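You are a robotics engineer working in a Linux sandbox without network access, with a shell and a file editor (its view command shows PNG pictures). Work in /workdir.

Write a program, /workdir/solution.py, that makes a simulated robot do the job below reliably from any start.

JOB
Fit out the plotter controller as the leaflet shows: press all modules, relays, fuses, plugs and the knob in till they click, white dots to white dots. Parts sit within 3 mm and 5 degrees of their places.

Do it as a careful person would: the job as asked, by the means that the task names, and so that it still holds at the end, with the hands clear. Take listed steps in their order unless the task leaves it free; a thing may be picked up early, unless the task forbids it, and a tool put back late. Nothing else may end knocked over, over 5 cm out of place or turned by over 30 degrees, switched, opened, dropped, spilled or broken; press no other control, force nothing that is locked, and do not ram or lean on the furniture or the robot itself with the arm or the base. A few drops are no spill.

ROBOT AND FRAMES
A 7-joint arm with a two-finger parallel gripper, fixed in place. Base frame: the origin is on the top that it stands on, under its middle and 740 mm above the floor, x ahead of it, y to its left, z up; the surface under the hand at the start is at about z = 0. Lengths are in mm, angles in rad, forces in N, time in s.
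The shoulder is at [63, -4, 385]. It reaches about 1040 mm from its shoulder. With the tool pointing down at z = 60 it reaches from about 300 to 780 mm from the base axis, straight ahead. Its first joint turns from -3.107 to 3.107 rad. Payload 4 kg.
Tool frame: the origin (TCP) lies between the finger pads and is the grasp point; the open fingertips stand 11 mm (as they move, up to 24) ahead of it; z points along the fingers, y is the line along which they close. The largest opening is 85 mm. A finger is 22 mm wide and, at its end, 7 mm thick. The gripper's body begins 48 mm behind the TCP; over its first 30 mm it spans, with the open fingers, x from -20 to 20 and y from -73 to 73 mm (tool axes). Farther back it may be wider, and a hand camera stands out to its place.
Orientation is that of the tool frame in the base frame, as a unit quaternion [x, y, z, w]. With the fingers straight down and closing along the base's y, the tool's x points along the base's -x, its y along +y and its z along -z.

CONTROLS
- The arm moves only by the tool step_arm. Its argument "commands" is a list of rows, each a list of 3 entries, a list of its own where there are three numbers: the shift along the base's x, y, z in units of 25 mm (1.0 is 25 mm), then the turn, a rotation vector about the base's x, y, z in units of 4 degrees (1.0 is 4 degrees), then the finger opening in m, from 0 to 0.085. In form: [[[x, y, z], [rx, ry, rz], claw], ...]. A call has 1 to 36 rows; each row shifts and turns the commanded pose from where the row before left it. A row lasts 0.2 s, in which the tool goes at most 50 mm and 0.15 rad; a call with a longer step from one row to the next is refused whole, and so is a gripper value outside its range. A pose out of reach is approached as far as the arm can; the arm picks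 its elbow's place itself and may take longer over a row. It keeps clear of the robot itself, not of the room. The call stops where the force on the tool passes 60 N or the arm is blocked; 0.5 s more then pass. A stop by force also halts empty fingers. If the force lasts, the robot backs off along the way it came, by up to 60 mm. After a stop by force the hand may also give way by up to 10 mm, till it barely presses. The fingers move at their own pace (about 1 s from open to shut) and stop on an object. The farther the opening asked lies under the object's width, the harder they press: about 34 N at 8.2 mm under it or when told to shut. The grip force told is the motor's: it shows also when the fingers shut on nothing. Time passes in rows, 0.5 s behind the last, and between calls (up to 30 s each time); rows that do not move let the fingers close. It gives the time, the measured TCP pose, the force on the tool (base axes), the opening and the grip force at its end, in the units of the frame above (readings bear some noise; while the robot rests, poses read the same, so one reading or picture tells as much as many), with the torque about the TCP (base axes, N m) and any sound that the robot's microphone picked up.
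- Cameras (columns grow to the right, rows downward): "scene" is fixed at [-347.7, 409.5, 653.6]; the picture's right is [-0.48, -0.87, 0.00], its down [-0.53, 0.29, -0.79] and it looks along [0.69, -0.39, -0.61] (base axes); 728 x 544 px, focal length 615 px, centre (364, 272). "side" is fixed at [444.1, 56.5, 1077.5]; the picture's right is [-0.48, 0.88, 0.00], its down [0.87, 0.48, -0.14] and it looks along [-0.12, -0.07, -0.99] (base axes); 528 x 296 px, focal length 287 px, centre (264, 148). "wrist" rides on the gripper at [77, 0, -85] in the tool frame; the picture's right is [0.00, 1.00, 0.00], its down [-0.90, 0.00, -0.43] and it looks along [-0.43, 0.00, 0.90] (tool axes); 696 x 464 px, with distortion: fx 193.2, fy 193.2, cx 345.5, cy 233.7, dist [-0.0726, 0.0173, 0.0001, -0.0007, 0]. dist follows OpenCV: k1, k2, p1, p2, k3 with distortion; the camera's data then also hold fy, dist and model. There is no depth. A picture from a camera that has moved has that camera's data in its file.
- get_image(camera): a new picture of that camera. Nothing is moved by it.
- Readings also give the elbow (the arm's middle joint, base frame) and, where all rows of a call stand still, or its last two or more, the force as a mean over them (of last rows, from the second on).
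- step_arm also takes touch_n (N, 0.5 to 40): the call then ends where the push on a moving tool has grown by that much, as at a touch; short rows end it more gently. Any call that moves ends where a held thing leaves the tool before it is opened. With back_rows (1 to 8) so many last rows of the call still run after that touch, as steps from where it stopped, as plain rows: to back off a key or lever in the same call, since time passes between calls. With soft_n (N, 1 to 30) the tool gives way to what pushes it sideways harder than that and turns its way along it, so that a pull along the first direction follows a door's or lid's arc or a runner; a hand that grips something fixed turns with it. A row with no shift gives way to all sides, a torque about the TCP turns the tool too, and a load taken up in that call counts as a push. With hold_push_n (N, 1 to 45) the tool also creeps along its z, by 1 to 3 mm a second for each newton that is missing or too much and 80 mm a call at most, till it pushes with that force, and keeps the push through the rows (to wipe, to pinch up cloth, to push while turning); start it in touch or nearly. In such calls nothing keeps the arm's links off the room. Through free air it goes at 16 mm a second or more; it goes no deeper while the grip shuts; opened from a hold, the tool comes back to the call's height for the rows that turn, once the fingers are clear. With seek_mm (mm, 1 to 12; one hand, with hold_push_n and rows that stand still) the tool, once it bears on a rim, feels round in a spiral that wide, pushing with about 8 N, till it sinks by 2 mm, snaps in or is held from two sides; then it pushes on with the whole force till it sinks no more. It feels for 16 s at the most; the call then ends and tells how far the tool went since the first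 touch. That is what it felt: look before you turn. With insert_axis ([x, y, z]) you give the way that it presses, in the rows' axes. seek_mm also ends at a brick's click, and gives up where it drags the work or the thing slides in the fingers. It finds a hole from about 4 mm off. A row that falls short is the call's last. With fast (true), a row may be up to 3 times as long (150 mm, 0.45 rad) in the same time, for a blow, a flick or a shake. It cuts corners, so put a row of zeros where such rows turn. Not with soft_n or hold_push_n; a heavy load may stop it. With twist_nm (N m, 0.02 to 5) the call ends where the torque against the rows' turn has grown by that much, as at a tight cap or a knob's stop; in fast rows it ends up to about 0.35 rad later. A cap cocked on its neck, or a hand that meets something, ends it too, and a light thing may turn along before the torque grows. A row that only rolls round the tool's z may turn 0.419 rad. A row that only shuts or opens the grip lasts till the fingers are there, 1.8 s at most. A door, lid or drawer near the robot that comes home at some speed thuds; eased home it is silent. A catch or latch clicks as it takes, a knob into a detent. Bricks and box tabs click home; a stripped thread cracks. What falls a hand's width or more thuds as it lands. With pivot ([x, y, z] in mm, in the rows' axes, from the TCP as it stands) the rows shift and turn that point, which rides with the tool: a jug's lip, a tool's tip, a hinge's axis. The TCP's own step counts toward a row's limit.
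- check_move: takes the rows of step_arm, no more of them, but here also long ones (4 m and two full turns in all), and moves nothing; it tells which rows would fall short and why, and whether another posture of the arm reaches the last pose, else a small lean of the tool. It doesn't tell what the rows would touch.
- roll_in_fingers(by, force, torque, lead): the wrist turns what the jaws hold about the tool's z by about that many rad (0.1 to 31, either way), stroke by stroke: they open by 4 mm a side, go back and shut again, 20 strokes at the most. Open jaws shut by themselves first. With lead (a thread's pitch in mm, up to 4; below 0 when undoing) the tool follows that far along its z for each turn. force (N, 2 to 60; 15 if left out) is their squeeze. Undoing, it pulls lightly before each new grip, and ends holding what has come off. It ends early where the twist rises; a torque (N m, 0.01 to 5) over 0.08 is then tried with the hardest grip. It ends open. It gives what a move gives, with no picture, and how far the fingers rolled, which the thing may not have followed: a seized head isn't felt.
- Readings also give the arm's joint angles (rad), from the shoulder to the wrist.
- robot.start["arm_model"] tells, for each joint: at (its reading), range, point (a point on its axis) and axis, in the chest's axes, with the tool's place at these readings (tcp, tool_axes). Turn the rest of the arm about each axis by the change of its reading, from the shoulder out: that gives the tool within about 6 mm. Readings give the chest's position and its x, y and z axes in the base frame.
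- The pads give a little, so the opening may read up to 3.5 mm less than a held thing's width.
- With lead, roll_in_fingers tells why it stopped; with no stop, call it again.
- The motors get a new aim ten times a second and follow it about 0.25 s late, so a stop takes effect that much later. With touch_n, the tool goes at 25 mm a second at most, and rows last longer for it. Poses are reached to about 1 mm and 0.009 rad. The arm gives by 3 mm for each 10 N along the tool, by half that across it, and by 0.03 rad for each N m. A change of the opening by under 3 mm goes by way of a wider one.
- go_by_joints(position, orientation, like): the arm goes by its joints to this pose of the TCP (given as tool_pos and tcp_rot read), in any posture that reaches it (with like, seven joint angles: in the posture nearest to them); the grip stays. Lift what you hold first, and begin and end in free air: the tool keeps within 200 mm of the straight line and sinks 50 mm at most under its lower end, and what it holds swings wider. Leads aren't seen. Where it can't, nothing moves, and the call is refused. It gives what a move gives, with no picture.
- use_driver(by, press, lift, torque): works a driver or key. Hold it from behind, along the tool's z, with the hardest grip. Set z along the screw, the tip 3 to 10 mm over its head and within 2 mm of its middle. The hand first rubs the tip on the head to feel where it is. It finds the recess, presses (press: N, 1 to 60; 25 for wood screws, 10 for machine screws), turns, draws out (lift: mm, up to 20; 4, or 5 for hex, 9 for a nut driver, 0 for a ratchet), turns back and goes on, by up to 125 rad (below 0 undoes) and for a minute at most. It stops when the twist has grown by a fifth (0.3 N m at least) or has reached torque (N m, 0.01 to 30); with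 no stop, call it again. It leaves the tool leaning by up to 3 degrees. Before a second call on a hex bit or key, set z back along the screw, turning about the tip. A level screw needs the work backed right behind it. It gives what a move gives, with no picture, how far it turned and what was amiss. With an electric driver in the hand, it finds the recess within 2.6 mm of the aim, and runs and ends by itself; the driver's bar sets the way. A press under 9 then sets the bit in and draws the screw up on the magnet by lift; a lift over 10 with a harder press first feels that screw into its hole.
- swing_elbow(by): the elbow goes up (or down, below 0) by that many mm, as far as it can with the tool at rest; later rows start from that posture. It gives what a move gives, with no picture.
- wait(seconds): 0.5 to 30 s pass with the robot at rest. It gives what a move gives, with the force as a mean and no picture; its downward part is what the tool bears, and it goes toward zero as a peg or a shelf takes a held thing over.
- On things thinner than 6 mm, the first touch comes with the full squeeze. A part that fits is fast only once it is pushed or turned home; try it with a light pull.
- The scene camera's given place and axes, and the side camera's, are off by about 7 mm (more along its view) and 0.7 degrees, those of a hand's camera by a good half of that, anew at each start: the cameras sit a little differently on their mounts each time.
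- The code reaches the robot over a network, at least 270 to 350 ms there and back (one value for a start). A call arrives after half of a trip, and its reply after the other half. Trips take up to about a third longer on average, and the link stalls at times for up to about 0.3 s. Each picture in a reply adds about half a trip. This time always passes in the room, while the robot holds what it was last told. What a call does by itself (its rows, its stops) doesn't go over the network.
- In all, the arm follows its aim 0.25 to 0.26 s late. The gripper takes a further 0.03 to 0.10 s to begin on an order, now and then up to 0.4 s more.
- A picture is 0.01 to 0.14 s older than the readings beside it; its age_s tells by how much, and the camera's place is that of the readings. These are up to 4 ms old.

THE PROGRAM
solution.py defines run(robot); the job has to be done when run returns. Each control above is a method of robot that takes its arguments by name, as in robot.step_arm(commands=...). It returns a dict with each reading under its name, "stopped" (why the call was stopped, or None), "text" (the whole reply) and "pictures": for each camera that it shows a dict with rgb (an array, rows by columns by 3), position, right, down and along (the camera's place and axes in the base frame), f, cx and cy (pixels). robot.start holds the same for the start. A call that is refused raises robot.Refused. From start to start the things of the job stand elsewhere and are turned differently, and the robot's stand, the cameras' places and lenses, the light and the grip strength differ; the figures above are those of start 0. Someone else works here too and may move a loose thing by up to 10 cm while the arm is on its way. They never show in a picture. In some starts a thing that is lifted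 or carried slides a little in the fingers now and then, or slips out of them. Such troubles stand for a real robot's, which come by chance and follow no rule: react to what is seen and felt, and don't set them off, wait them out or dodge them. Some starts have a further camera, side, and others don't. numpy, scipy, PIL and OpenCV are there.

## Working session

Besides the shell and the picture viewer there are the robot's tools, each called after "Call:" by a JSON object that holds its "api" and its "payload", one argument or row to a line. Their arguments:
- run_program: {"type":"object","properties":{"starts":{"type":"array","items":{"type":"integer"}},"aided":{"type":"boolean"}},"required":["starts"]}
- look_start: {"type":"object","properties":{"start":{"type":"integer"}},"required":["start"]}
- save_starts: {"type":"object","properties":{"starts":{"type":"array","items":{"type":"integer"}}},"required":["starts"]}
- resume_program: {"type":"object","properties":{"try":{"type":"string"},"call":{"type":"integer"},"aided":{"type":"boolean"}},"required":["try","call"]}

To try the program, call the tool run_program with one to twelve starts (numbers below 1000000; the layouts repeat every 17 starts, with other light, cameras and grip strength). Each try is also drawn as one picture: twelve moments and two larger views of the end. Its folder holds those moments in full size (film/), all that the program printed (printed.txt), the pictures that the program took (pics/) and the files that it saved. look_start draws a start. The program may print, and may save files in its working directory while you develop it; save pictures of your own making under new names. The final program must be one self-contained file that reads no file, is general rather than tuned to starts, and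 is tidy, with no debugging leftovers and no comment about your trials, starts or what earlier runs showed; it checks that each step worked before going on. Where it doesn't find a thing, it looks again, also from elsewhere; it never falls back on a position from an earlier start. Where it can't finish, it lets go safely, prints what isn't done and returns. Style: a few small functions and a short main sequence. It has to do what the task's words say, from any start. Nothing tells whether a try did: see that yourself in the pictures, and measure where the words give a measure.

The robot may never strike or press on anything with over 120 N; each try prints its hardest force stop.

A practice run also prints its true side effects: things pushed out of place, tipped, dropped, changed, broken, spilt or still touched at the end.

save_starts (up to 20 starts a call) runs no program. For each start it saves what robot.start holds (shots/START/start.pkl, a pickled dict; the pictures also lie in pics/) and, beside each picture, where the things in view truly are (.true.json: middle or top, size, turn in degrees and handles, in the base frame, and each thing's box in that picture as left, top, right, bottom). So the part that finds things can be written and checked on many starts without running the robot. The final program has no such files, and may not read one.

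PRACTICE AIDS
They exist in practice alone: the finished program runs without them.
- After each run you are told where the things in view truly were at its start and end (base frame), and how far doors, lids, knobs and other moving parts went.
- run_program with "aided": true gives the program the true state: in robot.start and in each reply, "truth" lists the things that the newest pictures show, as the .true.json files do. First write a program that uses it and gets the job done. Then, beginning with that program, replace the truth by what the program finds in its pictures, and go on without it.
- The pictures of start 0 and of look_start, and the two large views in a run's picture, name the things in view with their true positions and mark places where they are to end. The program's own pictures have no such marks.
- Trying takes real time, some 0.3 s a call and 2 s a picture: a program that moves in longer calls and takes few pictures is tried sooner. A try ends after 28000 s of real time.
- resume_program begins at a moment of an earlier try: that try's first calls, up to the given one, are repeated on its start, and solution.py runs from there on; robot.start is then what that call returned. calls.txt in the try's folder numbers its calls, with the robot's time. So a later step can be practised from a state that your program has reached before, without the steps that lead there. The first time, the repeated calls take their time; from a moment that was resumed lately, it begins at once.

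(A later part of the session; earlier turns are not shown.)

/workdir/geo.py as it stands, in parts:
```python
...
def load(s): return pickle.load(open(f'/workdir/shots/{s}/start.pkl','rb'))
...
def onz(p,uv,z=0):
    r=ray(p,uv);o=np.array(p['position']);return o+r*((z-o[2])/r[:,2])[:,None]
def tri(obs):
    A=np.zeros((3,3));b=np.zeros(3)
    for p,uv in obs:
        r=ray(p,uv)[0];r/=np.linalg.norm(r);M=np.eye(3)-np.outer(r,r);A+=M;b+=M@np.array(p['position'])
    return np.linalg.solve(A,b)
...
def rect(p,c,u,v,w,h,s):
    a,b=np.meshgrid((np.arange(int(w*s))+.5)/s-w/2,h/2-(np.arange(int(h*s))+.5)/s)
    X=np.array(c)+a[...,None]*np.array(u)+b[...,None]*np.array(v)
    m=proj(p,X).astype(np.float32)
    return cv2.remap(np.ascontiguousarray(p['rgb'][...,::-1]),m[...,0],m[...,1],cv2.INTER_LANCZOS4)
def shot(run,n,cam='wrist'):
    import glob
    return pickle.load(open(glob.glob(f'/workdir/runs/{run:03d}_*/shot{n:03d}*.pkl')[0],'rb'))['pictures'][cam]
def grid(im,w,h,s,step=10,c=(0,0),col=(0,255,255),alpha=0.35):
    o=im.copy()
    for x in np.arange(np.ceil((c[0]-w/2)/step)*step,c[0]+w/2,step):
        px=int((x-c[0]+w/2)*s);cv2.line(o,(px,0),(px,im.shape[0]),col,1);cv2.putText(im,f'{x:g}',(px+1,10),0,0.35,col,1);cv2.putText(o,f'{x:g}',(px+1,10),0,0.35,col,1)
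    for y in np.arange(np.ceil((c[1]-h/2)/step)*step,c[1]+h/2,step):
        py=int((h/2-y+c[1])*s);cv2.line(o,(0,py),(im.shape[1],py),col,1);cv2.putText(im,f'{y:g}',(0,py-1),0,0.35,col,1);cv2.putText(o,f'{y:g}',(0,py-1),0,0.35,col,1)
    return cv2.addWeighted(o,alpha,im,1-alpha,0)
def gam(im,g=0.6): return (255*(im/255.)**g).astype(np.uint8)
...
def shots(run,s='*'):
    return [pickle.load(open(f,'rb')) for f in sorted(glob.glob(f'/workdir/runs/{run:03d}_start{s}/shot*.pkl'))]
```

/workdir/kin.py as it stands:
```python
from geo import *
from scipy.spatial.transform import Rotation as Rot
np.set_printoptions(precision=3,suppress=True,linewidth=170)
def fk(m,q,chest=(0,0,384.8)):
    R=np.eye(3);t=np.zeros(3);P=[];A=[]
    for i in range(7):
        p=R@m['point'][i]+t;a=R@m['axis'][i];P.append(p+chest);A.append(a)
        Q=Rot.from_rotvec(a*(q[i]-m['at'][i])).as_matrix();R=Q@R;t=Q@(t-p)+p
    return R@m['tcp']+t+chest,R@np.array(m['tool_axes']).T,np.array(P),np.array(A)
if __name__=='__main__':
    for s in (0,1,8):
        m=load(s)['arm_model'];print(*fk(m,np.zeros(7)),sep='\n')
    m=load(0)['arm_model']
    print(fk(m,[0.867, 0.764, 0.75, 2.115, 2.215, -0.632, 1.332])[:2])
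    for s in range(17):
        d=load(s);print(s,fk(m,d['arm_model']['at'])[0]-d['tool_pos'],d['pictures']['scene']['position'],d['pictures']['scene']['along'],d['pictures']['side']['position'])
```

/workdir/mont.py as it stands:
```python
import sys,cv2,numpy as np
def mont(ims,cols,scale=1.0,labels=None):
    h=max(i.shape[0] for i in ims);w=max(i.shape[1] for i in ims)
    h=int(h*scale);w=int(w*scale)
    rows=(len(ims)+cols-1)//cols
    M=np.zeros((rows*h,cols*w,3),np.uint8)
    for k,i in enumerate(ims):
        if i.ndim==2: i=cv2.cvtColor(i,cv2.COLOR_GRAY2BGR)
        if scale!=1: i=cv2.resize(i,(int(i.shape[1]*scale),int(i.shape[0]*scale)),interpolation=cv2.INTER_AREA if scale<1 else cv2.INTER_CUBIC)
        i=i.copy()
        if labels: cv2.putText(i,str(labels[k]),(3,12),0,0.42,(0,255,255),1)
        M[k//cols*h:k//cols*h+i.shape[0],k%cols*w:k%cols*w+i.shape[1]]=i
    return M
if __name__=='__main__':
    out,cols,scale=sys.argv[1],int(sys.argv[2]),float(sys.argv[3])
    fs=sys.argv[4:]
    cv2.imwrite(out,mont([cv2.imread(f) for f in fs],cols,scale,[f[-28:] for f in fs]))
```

View /workdir/tmp/a.png

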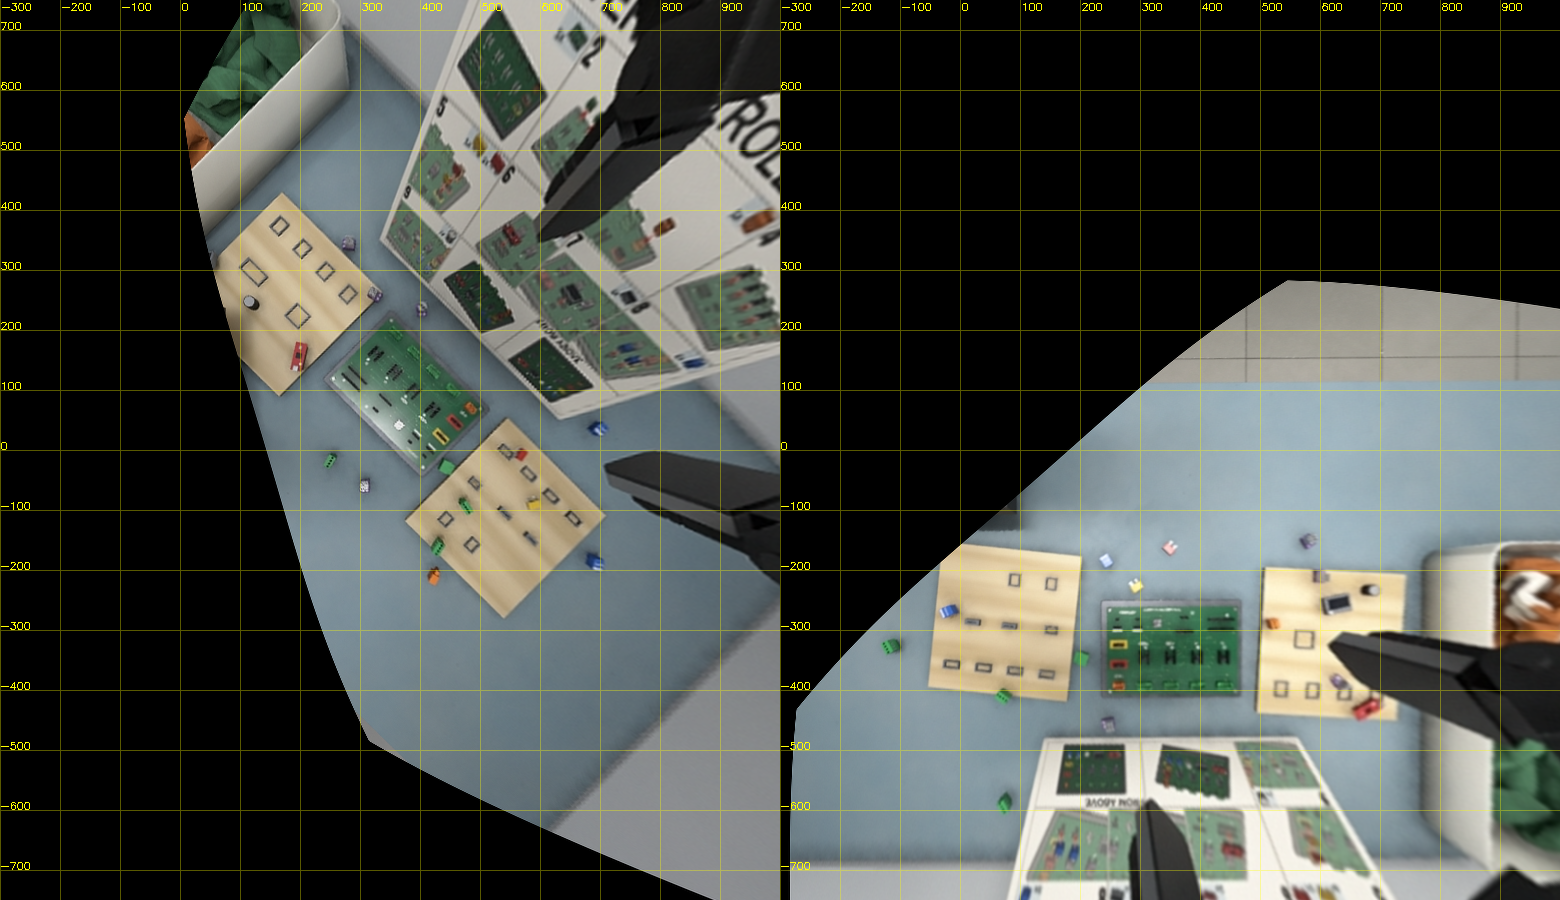

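View /workdir/tmp/b.png

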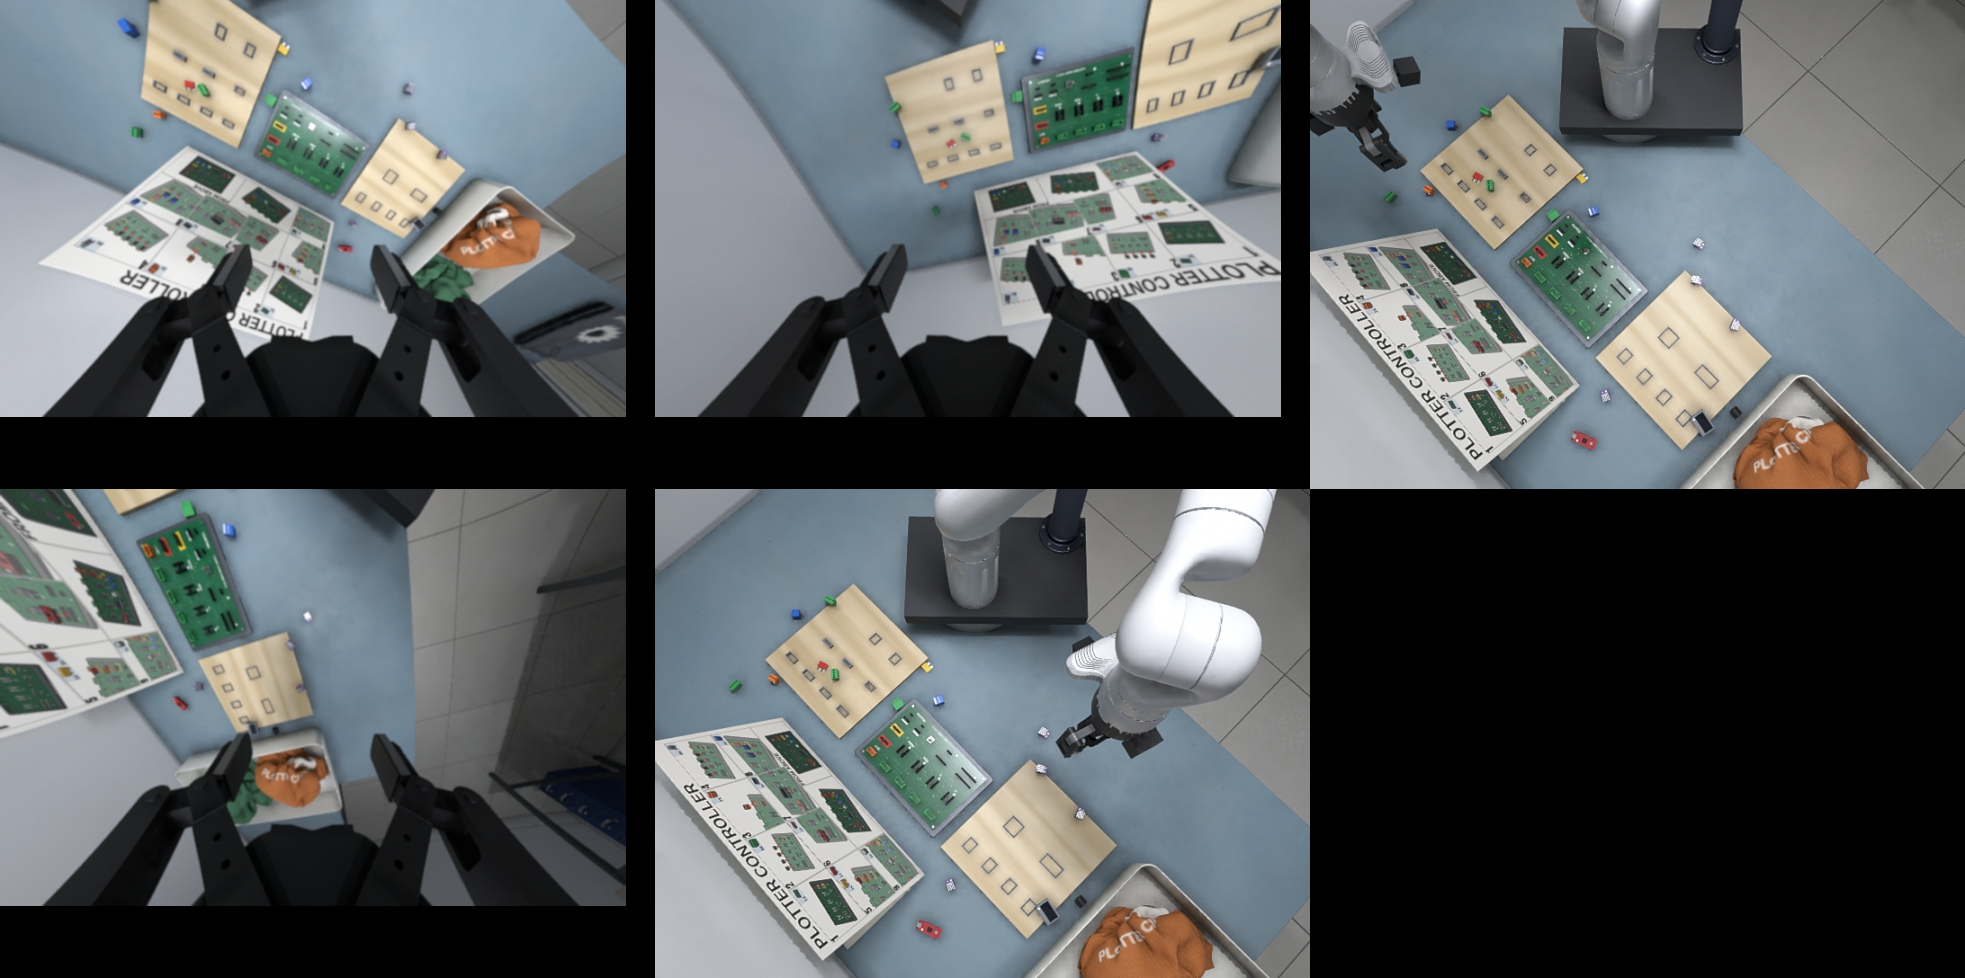

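```bash
cd /workdir; cat > t1.py <<'E'
from kin import *
from mont import mont
from scipy.optimize import minimize
P=[r['pictures']['wrist'] for r in shots(3)][1:11]
def frame(x):
    a,t=np.radians(x[1]),np.radians(x[2]);u=np.array([np.cos(a),np.sin(a),0]);f=np.array([-np.sin(a),np.cos(a),0]);v=f*np.sin(t)+[0,0,np.cos(t)]
    return np.array([483,203,0])+f*x[0],u,v
def cost(x):
    c,u,v=frame(x);e=0
    for i,j,du,vv in ((1,2,-60,210),(2,3,60,210),(4,5,-60,130),(5,6,60,130),(7,8,-60,60),(8,9,60,60)):
        A,B=[cv2.GaussianBlur(rect(P[k],c+u*du+v*vv,u,v,120,80,1).astype(np.float32),(0,0),2) for k in (i,j)]
        A,B=[a-cv2.GaussianBlur(a,(0,0),10) for a in (A,B)]
        e-=np.corrcoef(A.ravel(),B.ravel())[0,1]
    return e
r=minimize(cost,[0,-45,27],method='Nelder-Mead',options=dict(initial_simplex=np.array([0,-45,27])+np.r_[np.zeros((1,3)),np.eye(3)*3],maxfev=150));print(r.x,r.fun)
c,u,v=frame(r.x);print(c)
A=grid(rect(shot(3,0),c+v*150,u,v,480,360,1.8),480,360,1.8,20,(0,150))
s8=load(8)['pictures']['scene'];t=np.radians(r.x[2]);v=np.array([0,np.sin(t),np.cos(t)])
print(onz(s8,[(199,209),(473,192)]))
B=grid(rect(s8,np.array([295,476,0])+v*150,[1,0,0],v,480,360,1.8),480,360,1.8,20,(0,150))
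cv2.imwrite('tmp/a.png',mont([A,B],2))
ims=[]
for s in (1,2,4,5,6,8,9,10,11,12,16,14):
    p=load(s)['pictures']['scene'];b=[t for t in json.load(open(f'shots/{s}/pics/000_scene.true.json'))['things'] if 'main' in t['name']][0]
    a=np.radians({1:180,2:-90,4:180,5:-135,6:180,8:0,9:-90,10:-45,11:-90,12:180,16:-135,14:-90}[s]);u=np.array([np.cos(a),np.sin(a),0]);f=np.array([-np.sin(a),np.cos(a),0])
    ims.append(grid(rect(p,np.r_[b['centre'][:2],0]+u*50-f*50,u,f,1400,900,.42),1400,900,.42,100,(50,-50)))
cv2.imwrite('tmp/b.png',mont(ims,3))
E
python3 t1.py
```

```text
[ -3.729 -44.637  30.013] -5.620283434493814
[480.38  200.347   0.   ]
[[ 75.577 476.981   0.   ]
 [502.547 474.718   0.   ]]
```

View /workdir/tmp/a.png

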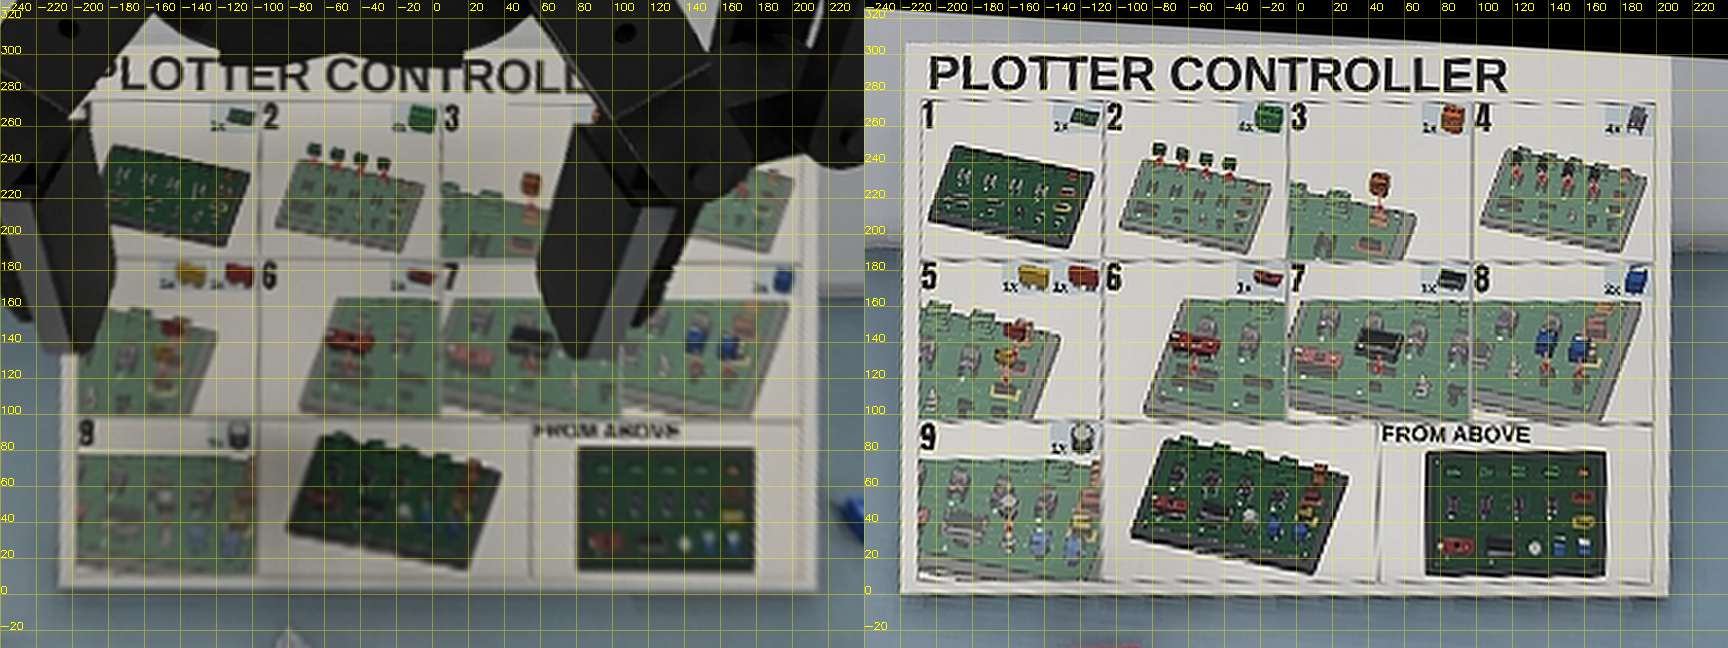

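View /workdir/tmp/b.png

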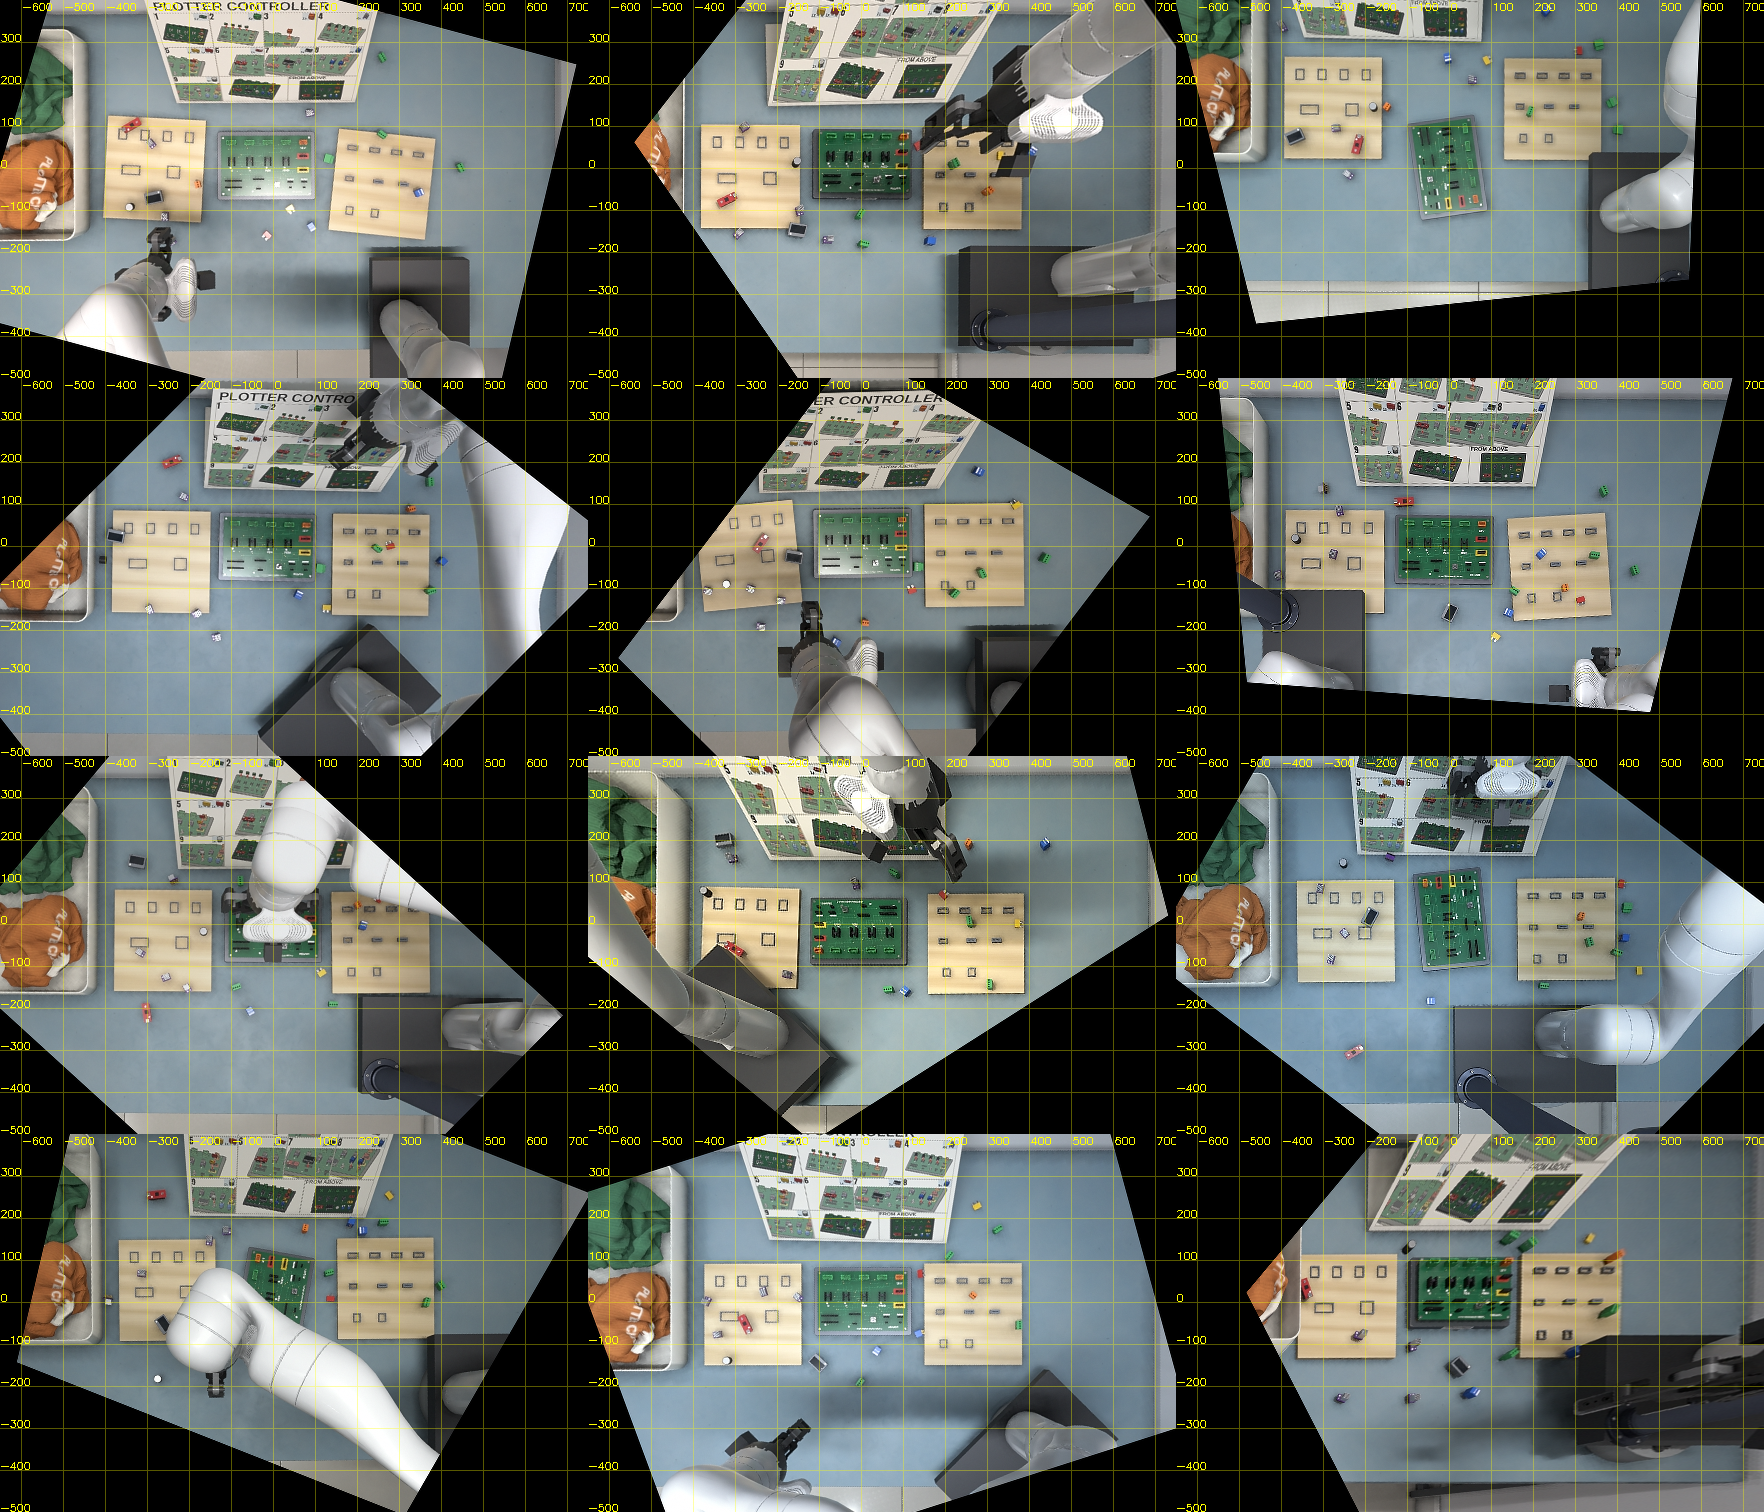

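```bash
cd /workdir; cat > t1.py <<'E'
from kin import *
from mont import mont
P=[list(r['pictures'].values())[0] for r in shots(7,5)]
a=np.radians(-135);R=np.array([[np.cos(a),np.sin(a),0],[-np.sin(a),np.cos(a),0],[0,0,1]]);b=np.array([391,-94,0])
print(R@(tri([(P[0],(562,207)),(P[3],(352,268)),(P[2],(547,418))])-b))
ims=[]
for k in (0,3): ims.append(grid(rect(P[k],b-R[0]*425+R[1]*80+[0,0,80],R[1],[0,0,1],700,260,1.2),700,260,1.2,50,(80,80)))
for s,k in ((5,4),(1,4),(8,2),(4,2)):
    p=[list(r['pictures'].values())[0] for r in shots(7,s)][k]
    ims.append(grid(gam(rect(p,[0,50,100],[0,1,0],[-1,0,0],700,400,1.2)),700,400,1.2,50,(50,0)))
cv2.imwrite('tmp/a.png',np.vstack([mont(ims[:2],2),mont(ims[2:],2)]))
E
python3 t1.py
```

```text
[-423.144 -159.247   56.446]
```

View /workdir/tmp/a.png

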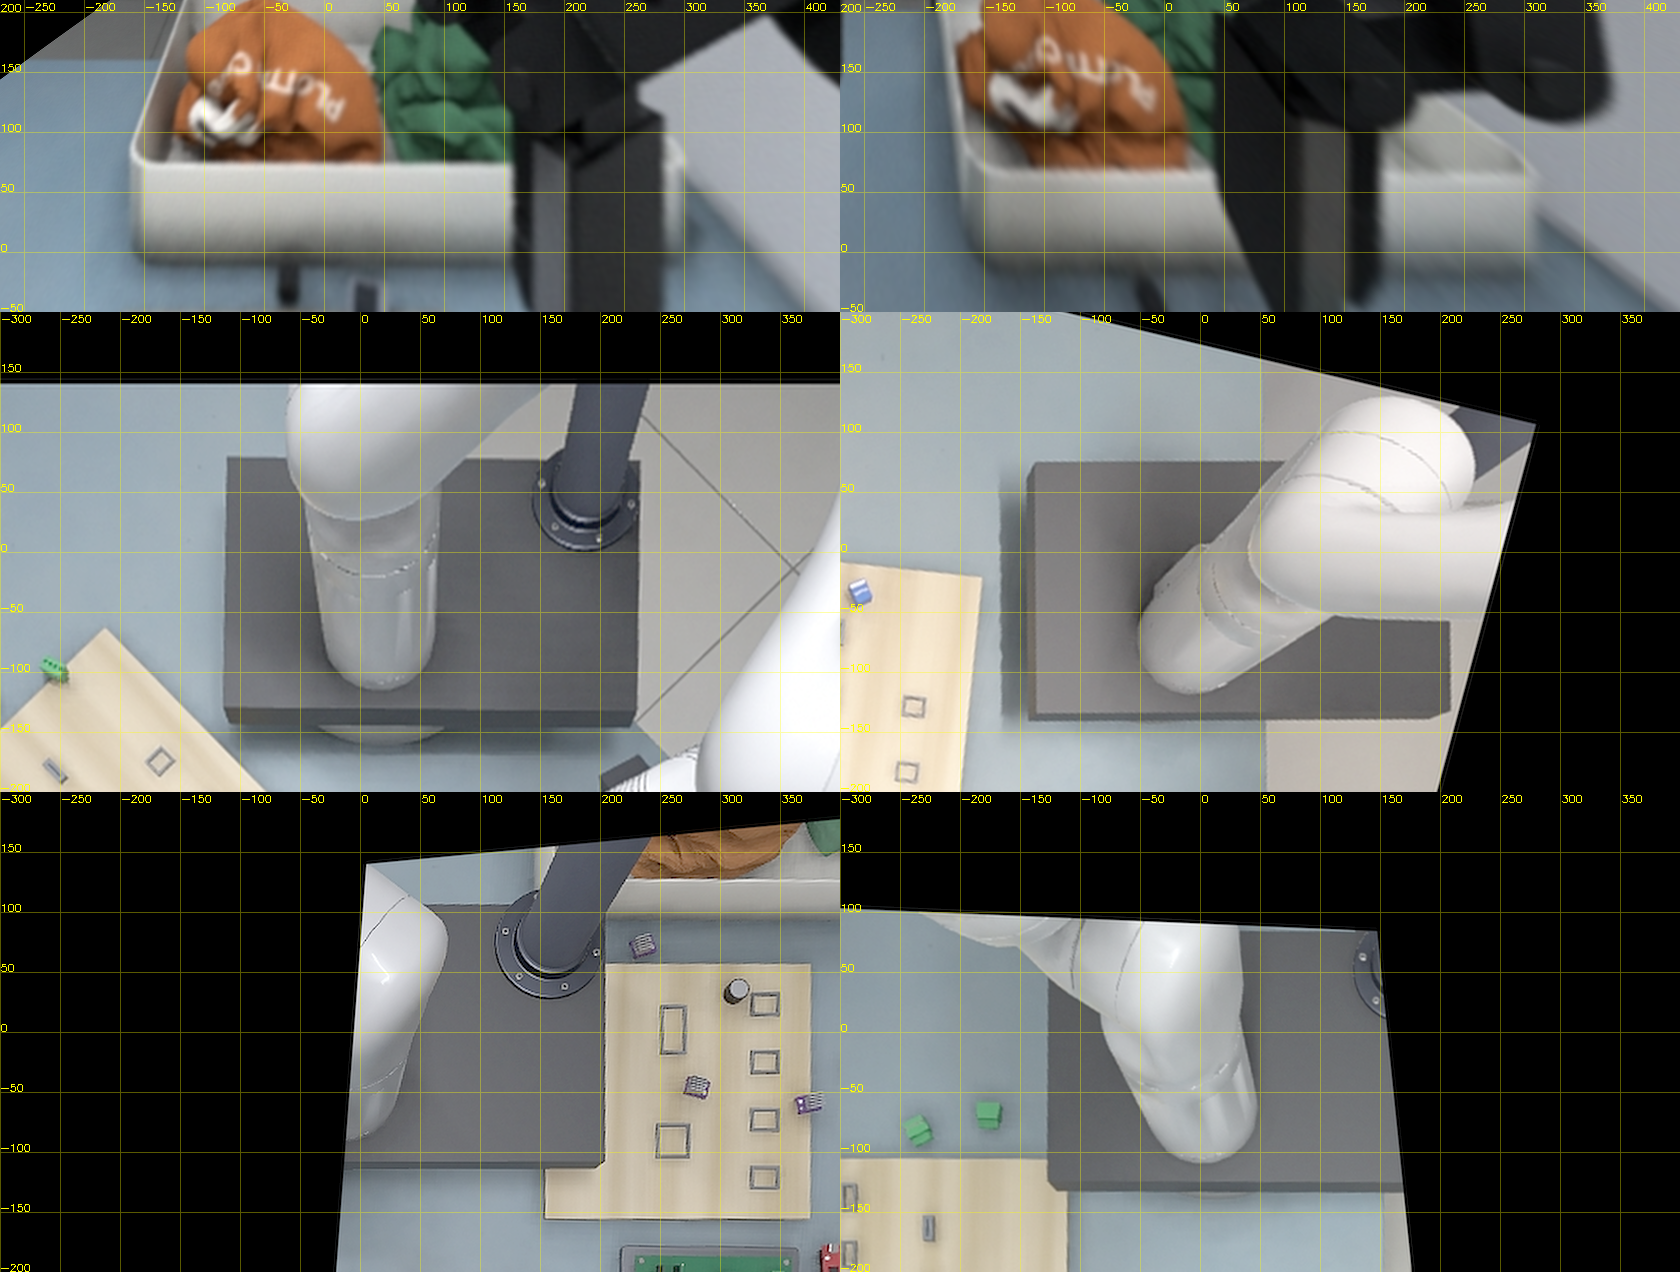

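```bash
cd /workdir; mkdir -p src
cat > src/a_base.py <<'E'
"""Fits out the plotter controller: finds each part, stands it up if need be, and presses it into its socket.

Lengths are in mm, forces in N and angles in degrees, except for joint angles. A pose is a 4 x 4 matrix.
"""
import itertools
from dataclasses import dataclass, field

import cv2
import numpy as np
from scipy.optimize import least_squares
from scipy.spatial.transform import Rotation

X, Y, Z = np.eye(3)


class Setback(Exception):
    """A step did not work out; the caller looks again and tries anew."""


# ---------------------------------------------------------------- geometry

def unit(v):
    return v / np.maximum(np.linalg.norm(v, axis=-1, keepdims=True), 1e-9)


def make_pose(axes, origin):
    axes, origin = np.asarray(axes, float), np.asarray(origin, float)
    pose = np.zeros(np.broadcast_shapes(axes.shape[:-2], origin.shape[:-1]) + (4, 4))
    pose[..., :3, :3], pose[..., :3, 3], pose[..., 3, 3] = axes, origin, 1
    return pose


def shift(by):
    return make_pose(np.eye(3), by)


def turn(axis, degrees=1.0):
    vectors = np.radians(degrees)[..., None] * np.asarray(axis, float)
    axes = Rotation.from_rotvec(vectors.reshape(-1, 3)).as_matrix()
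    return make_pose(axes.reshape(vectors.shape + (3,)), np.zeros(3))


def flat_pose(place):
    """The pose on the table for (x, y, yaw)."""
    place = np.asarray(place, float)
    return shift(place * (1, 1, 0)) @ turn(Z, place[..., 2])


def nudged(pose, step):
    """The pose shifted by step[:3] and turned about its own origin by step[3:], both in base axes."""
    return make_pose(turn(step[3:])[:3, :3] @ pose[:3, :3], pose[:3, 3] + step[:3])


def step_between(start, goal):
    spin = Rotation.from_matrix(goal[:3, :3] @ start[:3, :3].T).as_rotvec(degrees=True)
    return np.r_[goal[:3, 3] - start[:3, 3], spin]


def apply(pose, points):
    return np.asarray(points, float) @ np.swapaxes(pose[..., :3, :3], -1, -2) + pose[..., None, :3, 3]


def heading(v):
    return np.degrees(np.arctan2(v[..., 1], v[..., 0]))


def grid(*axes):
    return np.stack(np.meshgrid(*axes, indexing='ij'), -1).reshape(-1, len(axes)).astype(float)


inverse = np.linalg.inv


@dataclass
class Boxes:
    """Oriented boxes, for telling what would touch what."""
    poses: np.ndarray
    halves: np.ndarray

    def __add__(self, other):
        return Boxes(np.concatenate([self.poses, other.poses]), np.concatenate([self.halves, other.halves]))

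    def distances(self, points):
        """From each point to each box."""
        axes, origins = self.poses[:, :3, :3], self.poses[:, :3, 3]
        local = np.tensordot(points, axes, (-1, 1)) - np.einsum('bi,bij->bj', origins, axes)
        outside = np.abs(local) - self.halves
        return np.linalg.norm(np.maximum(outside, 0), axis=-1) + np.minimum(outside.max(-1), 0)

    def gaps(self, movers, poses, limit):
        """For each pose of the movers, their least gap to these boxes, up to the limit."""
        placed = poses[:, None] @ movers.poses
        near = self.distances(placed[..., :3, 3]) < np.linalg.norm(movers.halves, axis=1)[:, None] + limit
        pose, mover, box = np.nonzero(near)
        relative = inverse(self.poses)[box] @ placed[pose, mover]
        own = np.swapaxes(relative[:, :3, :3], 1, 2)
        axes = np.concatenate([np.broadcast_to(np.eye(3), own.shape), own]
                              + [unit(np.cross(own, edge) + 1e-6) for edge in (X, Y, Z)], 1)
        apart = (np.abs(axes @ relative[:, :3, 3:]) - np.abs(axes) @ self.halves[box, :, None]
                 - np.abs(axes @ relative[:, :3, :3]) @ movers.halves[mover, :, None])
        least = np.full(len(poses), float(limit))
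        np.minimum.at(least, pose, apart[..., 0].max(1, initial=-np.inf))
        return least


def box(material, x, y, z, round_about=-1):
    """A solid; each span is (from, to) or a half width about zero. It is a cylinder if given an axis."""
    spans = [span if isinstance(span, tuple) else (-span, span) for span in (x, y, z)]
    return material, np.sort(spans), round_about


def about(middle, half):
    return middle - half, middle + half


class Model:
    """A rigid thing made of boxes and cylinders."""

    def __init__(self, solids):
        self.materials, spans, self.round_about = zip(*solids)
        self.spans = np.array(spans, float)
        self.low, self.high = self.spans[..., 0].min(0), self.spans[..., 1].max(0)

    def boxes(self, pose=np.eye(4), margin=0.0):
        return Boxes(pose @ shift(self.spans.mean(2)), np.ptp(self.spans, axis=2) / 2 + margin)

    def hull(self, pose=np.eye(4), margin=0.0):
        return Boxes(pose @ shift([(self.low + self.high) / 2]), np.array([(self.high - self.low) / 2 + margin]))

    def cast(self, origin, rays):
        """For rays from one point: how far they go, and the face hit (3 * solid + axis; -1 for none)."""
        rays = np.where(np.abs(rays) < 1e-7, 1e-7, rays).T.astype(np.float32)
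        ends = (self.spans - origin[:, None]).astype(np.float32)
        first, second = ends[..., :1] / rays, ends[..., 1:] / rays
        enter, leave = np.minimum(first, second), np.maximum(first, second)
        for solid, axis in enumerate(self.round_about):
            if axis >= 0:
                across = [(axis + 1) % 3, (axis + 2) % 3]
                (u, v), (du, dv) = ends[solid, across].mean(1), rays[across]
                square = du * du + dv * dv
                inside = square * (np.ptp(ends[solid, across[0]]) / 2) ** 2 - (u * dv - v * du) ** 2
                root = np.sign(inside) * np.sqrt(np.abs(inside))
                enter[solid, across] = (u * du + v * dv - root) / square
                leave[solid, across] = (u * du + v * dv + root) / square
        depth = enter.max(1)
        depth[(depth > leave.min(1)) | (depth < 0)] = np.inf
        solid, ray = depth.argmin(0), np.arange(rays.shape[1])
        depth = depth[solid, ray]
        return depth, np.where(np.isfinite(depth), 3 * solid + enter[solid, :, ray].argmax(1), -1)

E
cat > src/c_arm.py <<'E'

# ---------------------------------------------------------------- the arm and its hand

SHOULDER, UPPER_ARM, FOREARM, WRIST_TO_TCP = np.array([60, 0, 384.8]), 420.8, 314.4, 309.5
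CAMERA_MOUNT = shift((76.9, 0, -84.7)) @ turn(Y, -25.5) @ turn(Z, 90)
POINTING_DOWN = turn(Y, 180)
STAND = Model([box('plate', (-90, 120), (-128, 212), (70, 100)), box('foot', (-95, 105), 95, (0, 70)),
               box('column', about(60, 45), 45, (100, 300)), box('pole', about(-52, 30), about(172, 30), (100, 1500)),
               box('flange', about(-52, 44), about(172, 44), (100, 115))])


def tip_reach(opening):
    """How far the fingertips stand ahead of the TCP."""
    return np.sqrt(57.15 ** 2 - (opening / 2 - 5.2) ** 2) - 32.95


def hand_model(opening):
    """The pads exactly, the rest with room to spare."""
    tip, inner = tip_reach(opening), opening / 2
    solids = [box(name, width, (side * inner, side * (inner + thick)), (tip - back, tip - front))
              for name, width, thick, back, front in (('pad', 11, 7, 38, 0), ('finger', 11, 15, 42, 6),
                                                      ('knuckle', 17, 34, 62, 38)) for side in (-1, 1)]
    return Model(solids + [box('links', 22, min(inner + 56, 77), (-100, tip - 56)), box('body', 41, 43, (-215, -92)),
                           box('connector', (-59, -30), 24, (-128, -76)), box('camera', (38, 103), 18, (-128, -76)),
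                           box('sensor', (30, 84), 54, (-168, -124))])


class Kinematics:
    def __init__(self, start):
        model = start['arm_model']
        chest = np.array(start['chest position'])
        self.rest, self.axes = np.array(model['at']), unit(np.array(model['axis']))
        self.points, self.limits = np.array(model['point']) + chest, np.array(model['range'])
        self.tool = make_pose(Rotation.from_matrix(np.transpose(model['tool_axes'])).as_matrix(), model['tcp'] + chest)

    def forward(self, joints):
        """The tool's pose and the joints' places for each row of joint angles."""
        chain, places = np.eye(4), []
        for point, axis, angle in zip(self.points, self.axes, np.degrees(joints - self.rest).T):
            chain = chain @ shift(point) @ turn(axis, angle) @ shift(-point)
            places.append(apply(chain, [point])[:, 0])
        return chain @ self.tool, np.stack(places, 1)

    @staticmethod
    def backward(poses, swivel, flipped):
        """Joint angles with the elbow swung out by swivel, leaving aside the links' small sideways offsets."""
        def euler(m, near):
            angles = np.stack([np.arctan2(m[:, 1, 2], m[:, 0, 2]), np.arccos(np.clip(m[:, 2, 2], -1, 1)),
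                               np.arctan2(m[:, 2, 1], -m[:, 2, 0])], 1)
            other = np.cos(angles[:, 0] - near) < 0
            angles[other] = angles[other] * (1, -1, 1) + (np.pi, 0, np.pi)
            return (angles + np.pi) % (2 * np.pi) - np.pi

        wrist = poses[:, :3, 3] - WRIST_TO_TCP * poses[:, :3, 2] - SHOULDER
        span, bearing = np.linalg.norm(wrist, axis=1), heading(wrist)
        bend = np.arccos(np.clip((span ** 2 - UPPER_ARM ** 2 - FOREARM ** 2) / (2 * UPPER_ARM * FOREARM), -1, 1))
        lean = np.arccos(wrist[:, 2] / span) - np.arctan2(FOREARM * np.sin(bend), UPPER_ARM + FOREARM * np.cos(bend))
        upper = turn(unit(wrist), swivel) @ turn(Z, bearing) @ turn(Y, np.degrees(lean))
        hand = np.swapaxes(upper @ turn(Y, np.degrees(bend)), 1, 2) @ poses @ turn(Z, 180)
        return np.c_[euler(upper, np.radians(bearing)) * (1, 1, -1), bend, euler(hand, np.pi * flipped) * (-1, 1, -1)]

    def slack(self, joints):
        """How far the tightest joint is from its end, or the elbow from being stretched."""
        room = np.minimum(joints - self.limits[:, 0], self.limits[:, 1] - joints)
        room[..., 3] = np.minimum(2 * room[..., 3], joints[..., 3] - 0.25)
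        return room.min(-1)

    @staticmethod
    def link_gaps(places, obstacles):
        """How far the links stay from the obstacles, and the wrist from the shoulder."""
        share = np.linspace(0.2, 1, 7)[:, None, None]
        beads = np.concatenate([places[:, a] + share * (places[:, b] - places[:, a]) for a, b in ((1, 3), (3, 5), (5, 6))])
        column = SHOULDER * (1, 1, 0) + np.clip(beads[13:, :, 2:], 100, SHOULDER[2]) * Z
        return np.minimum(obstacles.distances(beads).min((0, 2)) - 52, np.linalg.norm(beads[13:] - column, axis=2).min(0) - 115)

E
cat > t1.py <<'E'
from kin import *
for s in range(9):
    P=[r['pictures']['wrist'] for r in shots(7,s) if 'wrist' in r['pictures']]+[load(s)['pictures']['scene']]
    b=[t for t in json.load(open(f'shots/{s}/pics/000_scene.true.json'))['things'] if 'main' in t['name']][0]
    a=np.radians({0:-45,1:180,2:-90,3:180,4:180,5:-135,6:180,7:-90,8:0}[s]);u=np.array([np.cos(a),np.sin(a),0]);f=np.array([-np.sin(a),np.cos(a),0]);c=np.r_[b['centre'][:2],0]+f*(160 if s==4 else 0)
    for p in (P[0],P[1],P[3]):
        print(s,*[np.median(rect(p,c+u*x+f*y,u,f,60,60,.5).reshape(-1,3),0)[::-1].astype(int) for x,y in((-130,-150),(250,0),(-250,0),(0,0))],end=' | ')
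    print()
E
python3 t1.py
```

```text
0 [110 126 134] [186 167 136] [204 185 152] [ 73 106  87] | 0 [0 0 0] [168 152 122] [0 0 0] [52 92 70] | 0 [54 51 53] [210 180 143] [210 179 144] [35 84 56] | 
1 [162 183 192] [213 192 155] [243 223 180] [46 92 64] | 1 [169 191 201] [250 230 191] [254 234 188] [ 47 113  76] | 1 [131 144 150] [237 212 174] [245 220 182] [155 176 158] | 
2 [160 182 191] [181 168 136] [255 255 215] [ 71 125  95] | 2 [140 160 168] [242 227 193] [255 251 209] [ 51 121  84] | 2 [132 147 153] [160 143 113] [235 207 164] [52 85 63] | 
3 [145 169 187] [160 149 123] [222 207 175] [56 99 79] | 3 [156 182 201] [202 190 166] [235 220 185] [ 45 110  80] | 3 [127 145 159] [207 185 150] [226 202 171] [53 96 74] | 
4 [132 155 162] [185 172 139] [209 192 154] [124 146 154] | 4 [139 162 170] [201 188 156] [212 196 156] [135 158 166] | 4 [138 161 172] [181 167 136] [211 193 157] [131 154 164] | 
5 [145 168 183] [207 191 159] [240 222 188] [ 86 132 110] | 5 [0 0 0] [192 180 158] [219 201 169] [42 94 69] | 5 [143 162 177] [166 152 122] [227 213 186] [64 99 80] | 
6 [135 145 152] [177 152 121] [116  74  65] [35 72 49] | 6 [135 146 154] [193 167 139] [161 123 103] [33 83 55] | 6 [87 88 87] [201 178 142] [166 141 114] [108 133 113] | 
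7 [139 159 175] [165 150 124] [223 206 174] [ 62 106  84] | 7 [69 74 80] [184 169 148] [204 188 158] [42 95 69] | 7 [154 170 183] [188 166 133] [247 222 183] [ 48 105  74] | 
8 [138 155 165] [187 168 138] [177 159 129] [43 86 61] | 8 [151 170 181] [204 184 155] [0 0 0] [ 51 109  79] | 8 [132 150 164] [194 176 147] [191 174 146] [38 92 64] | 
```

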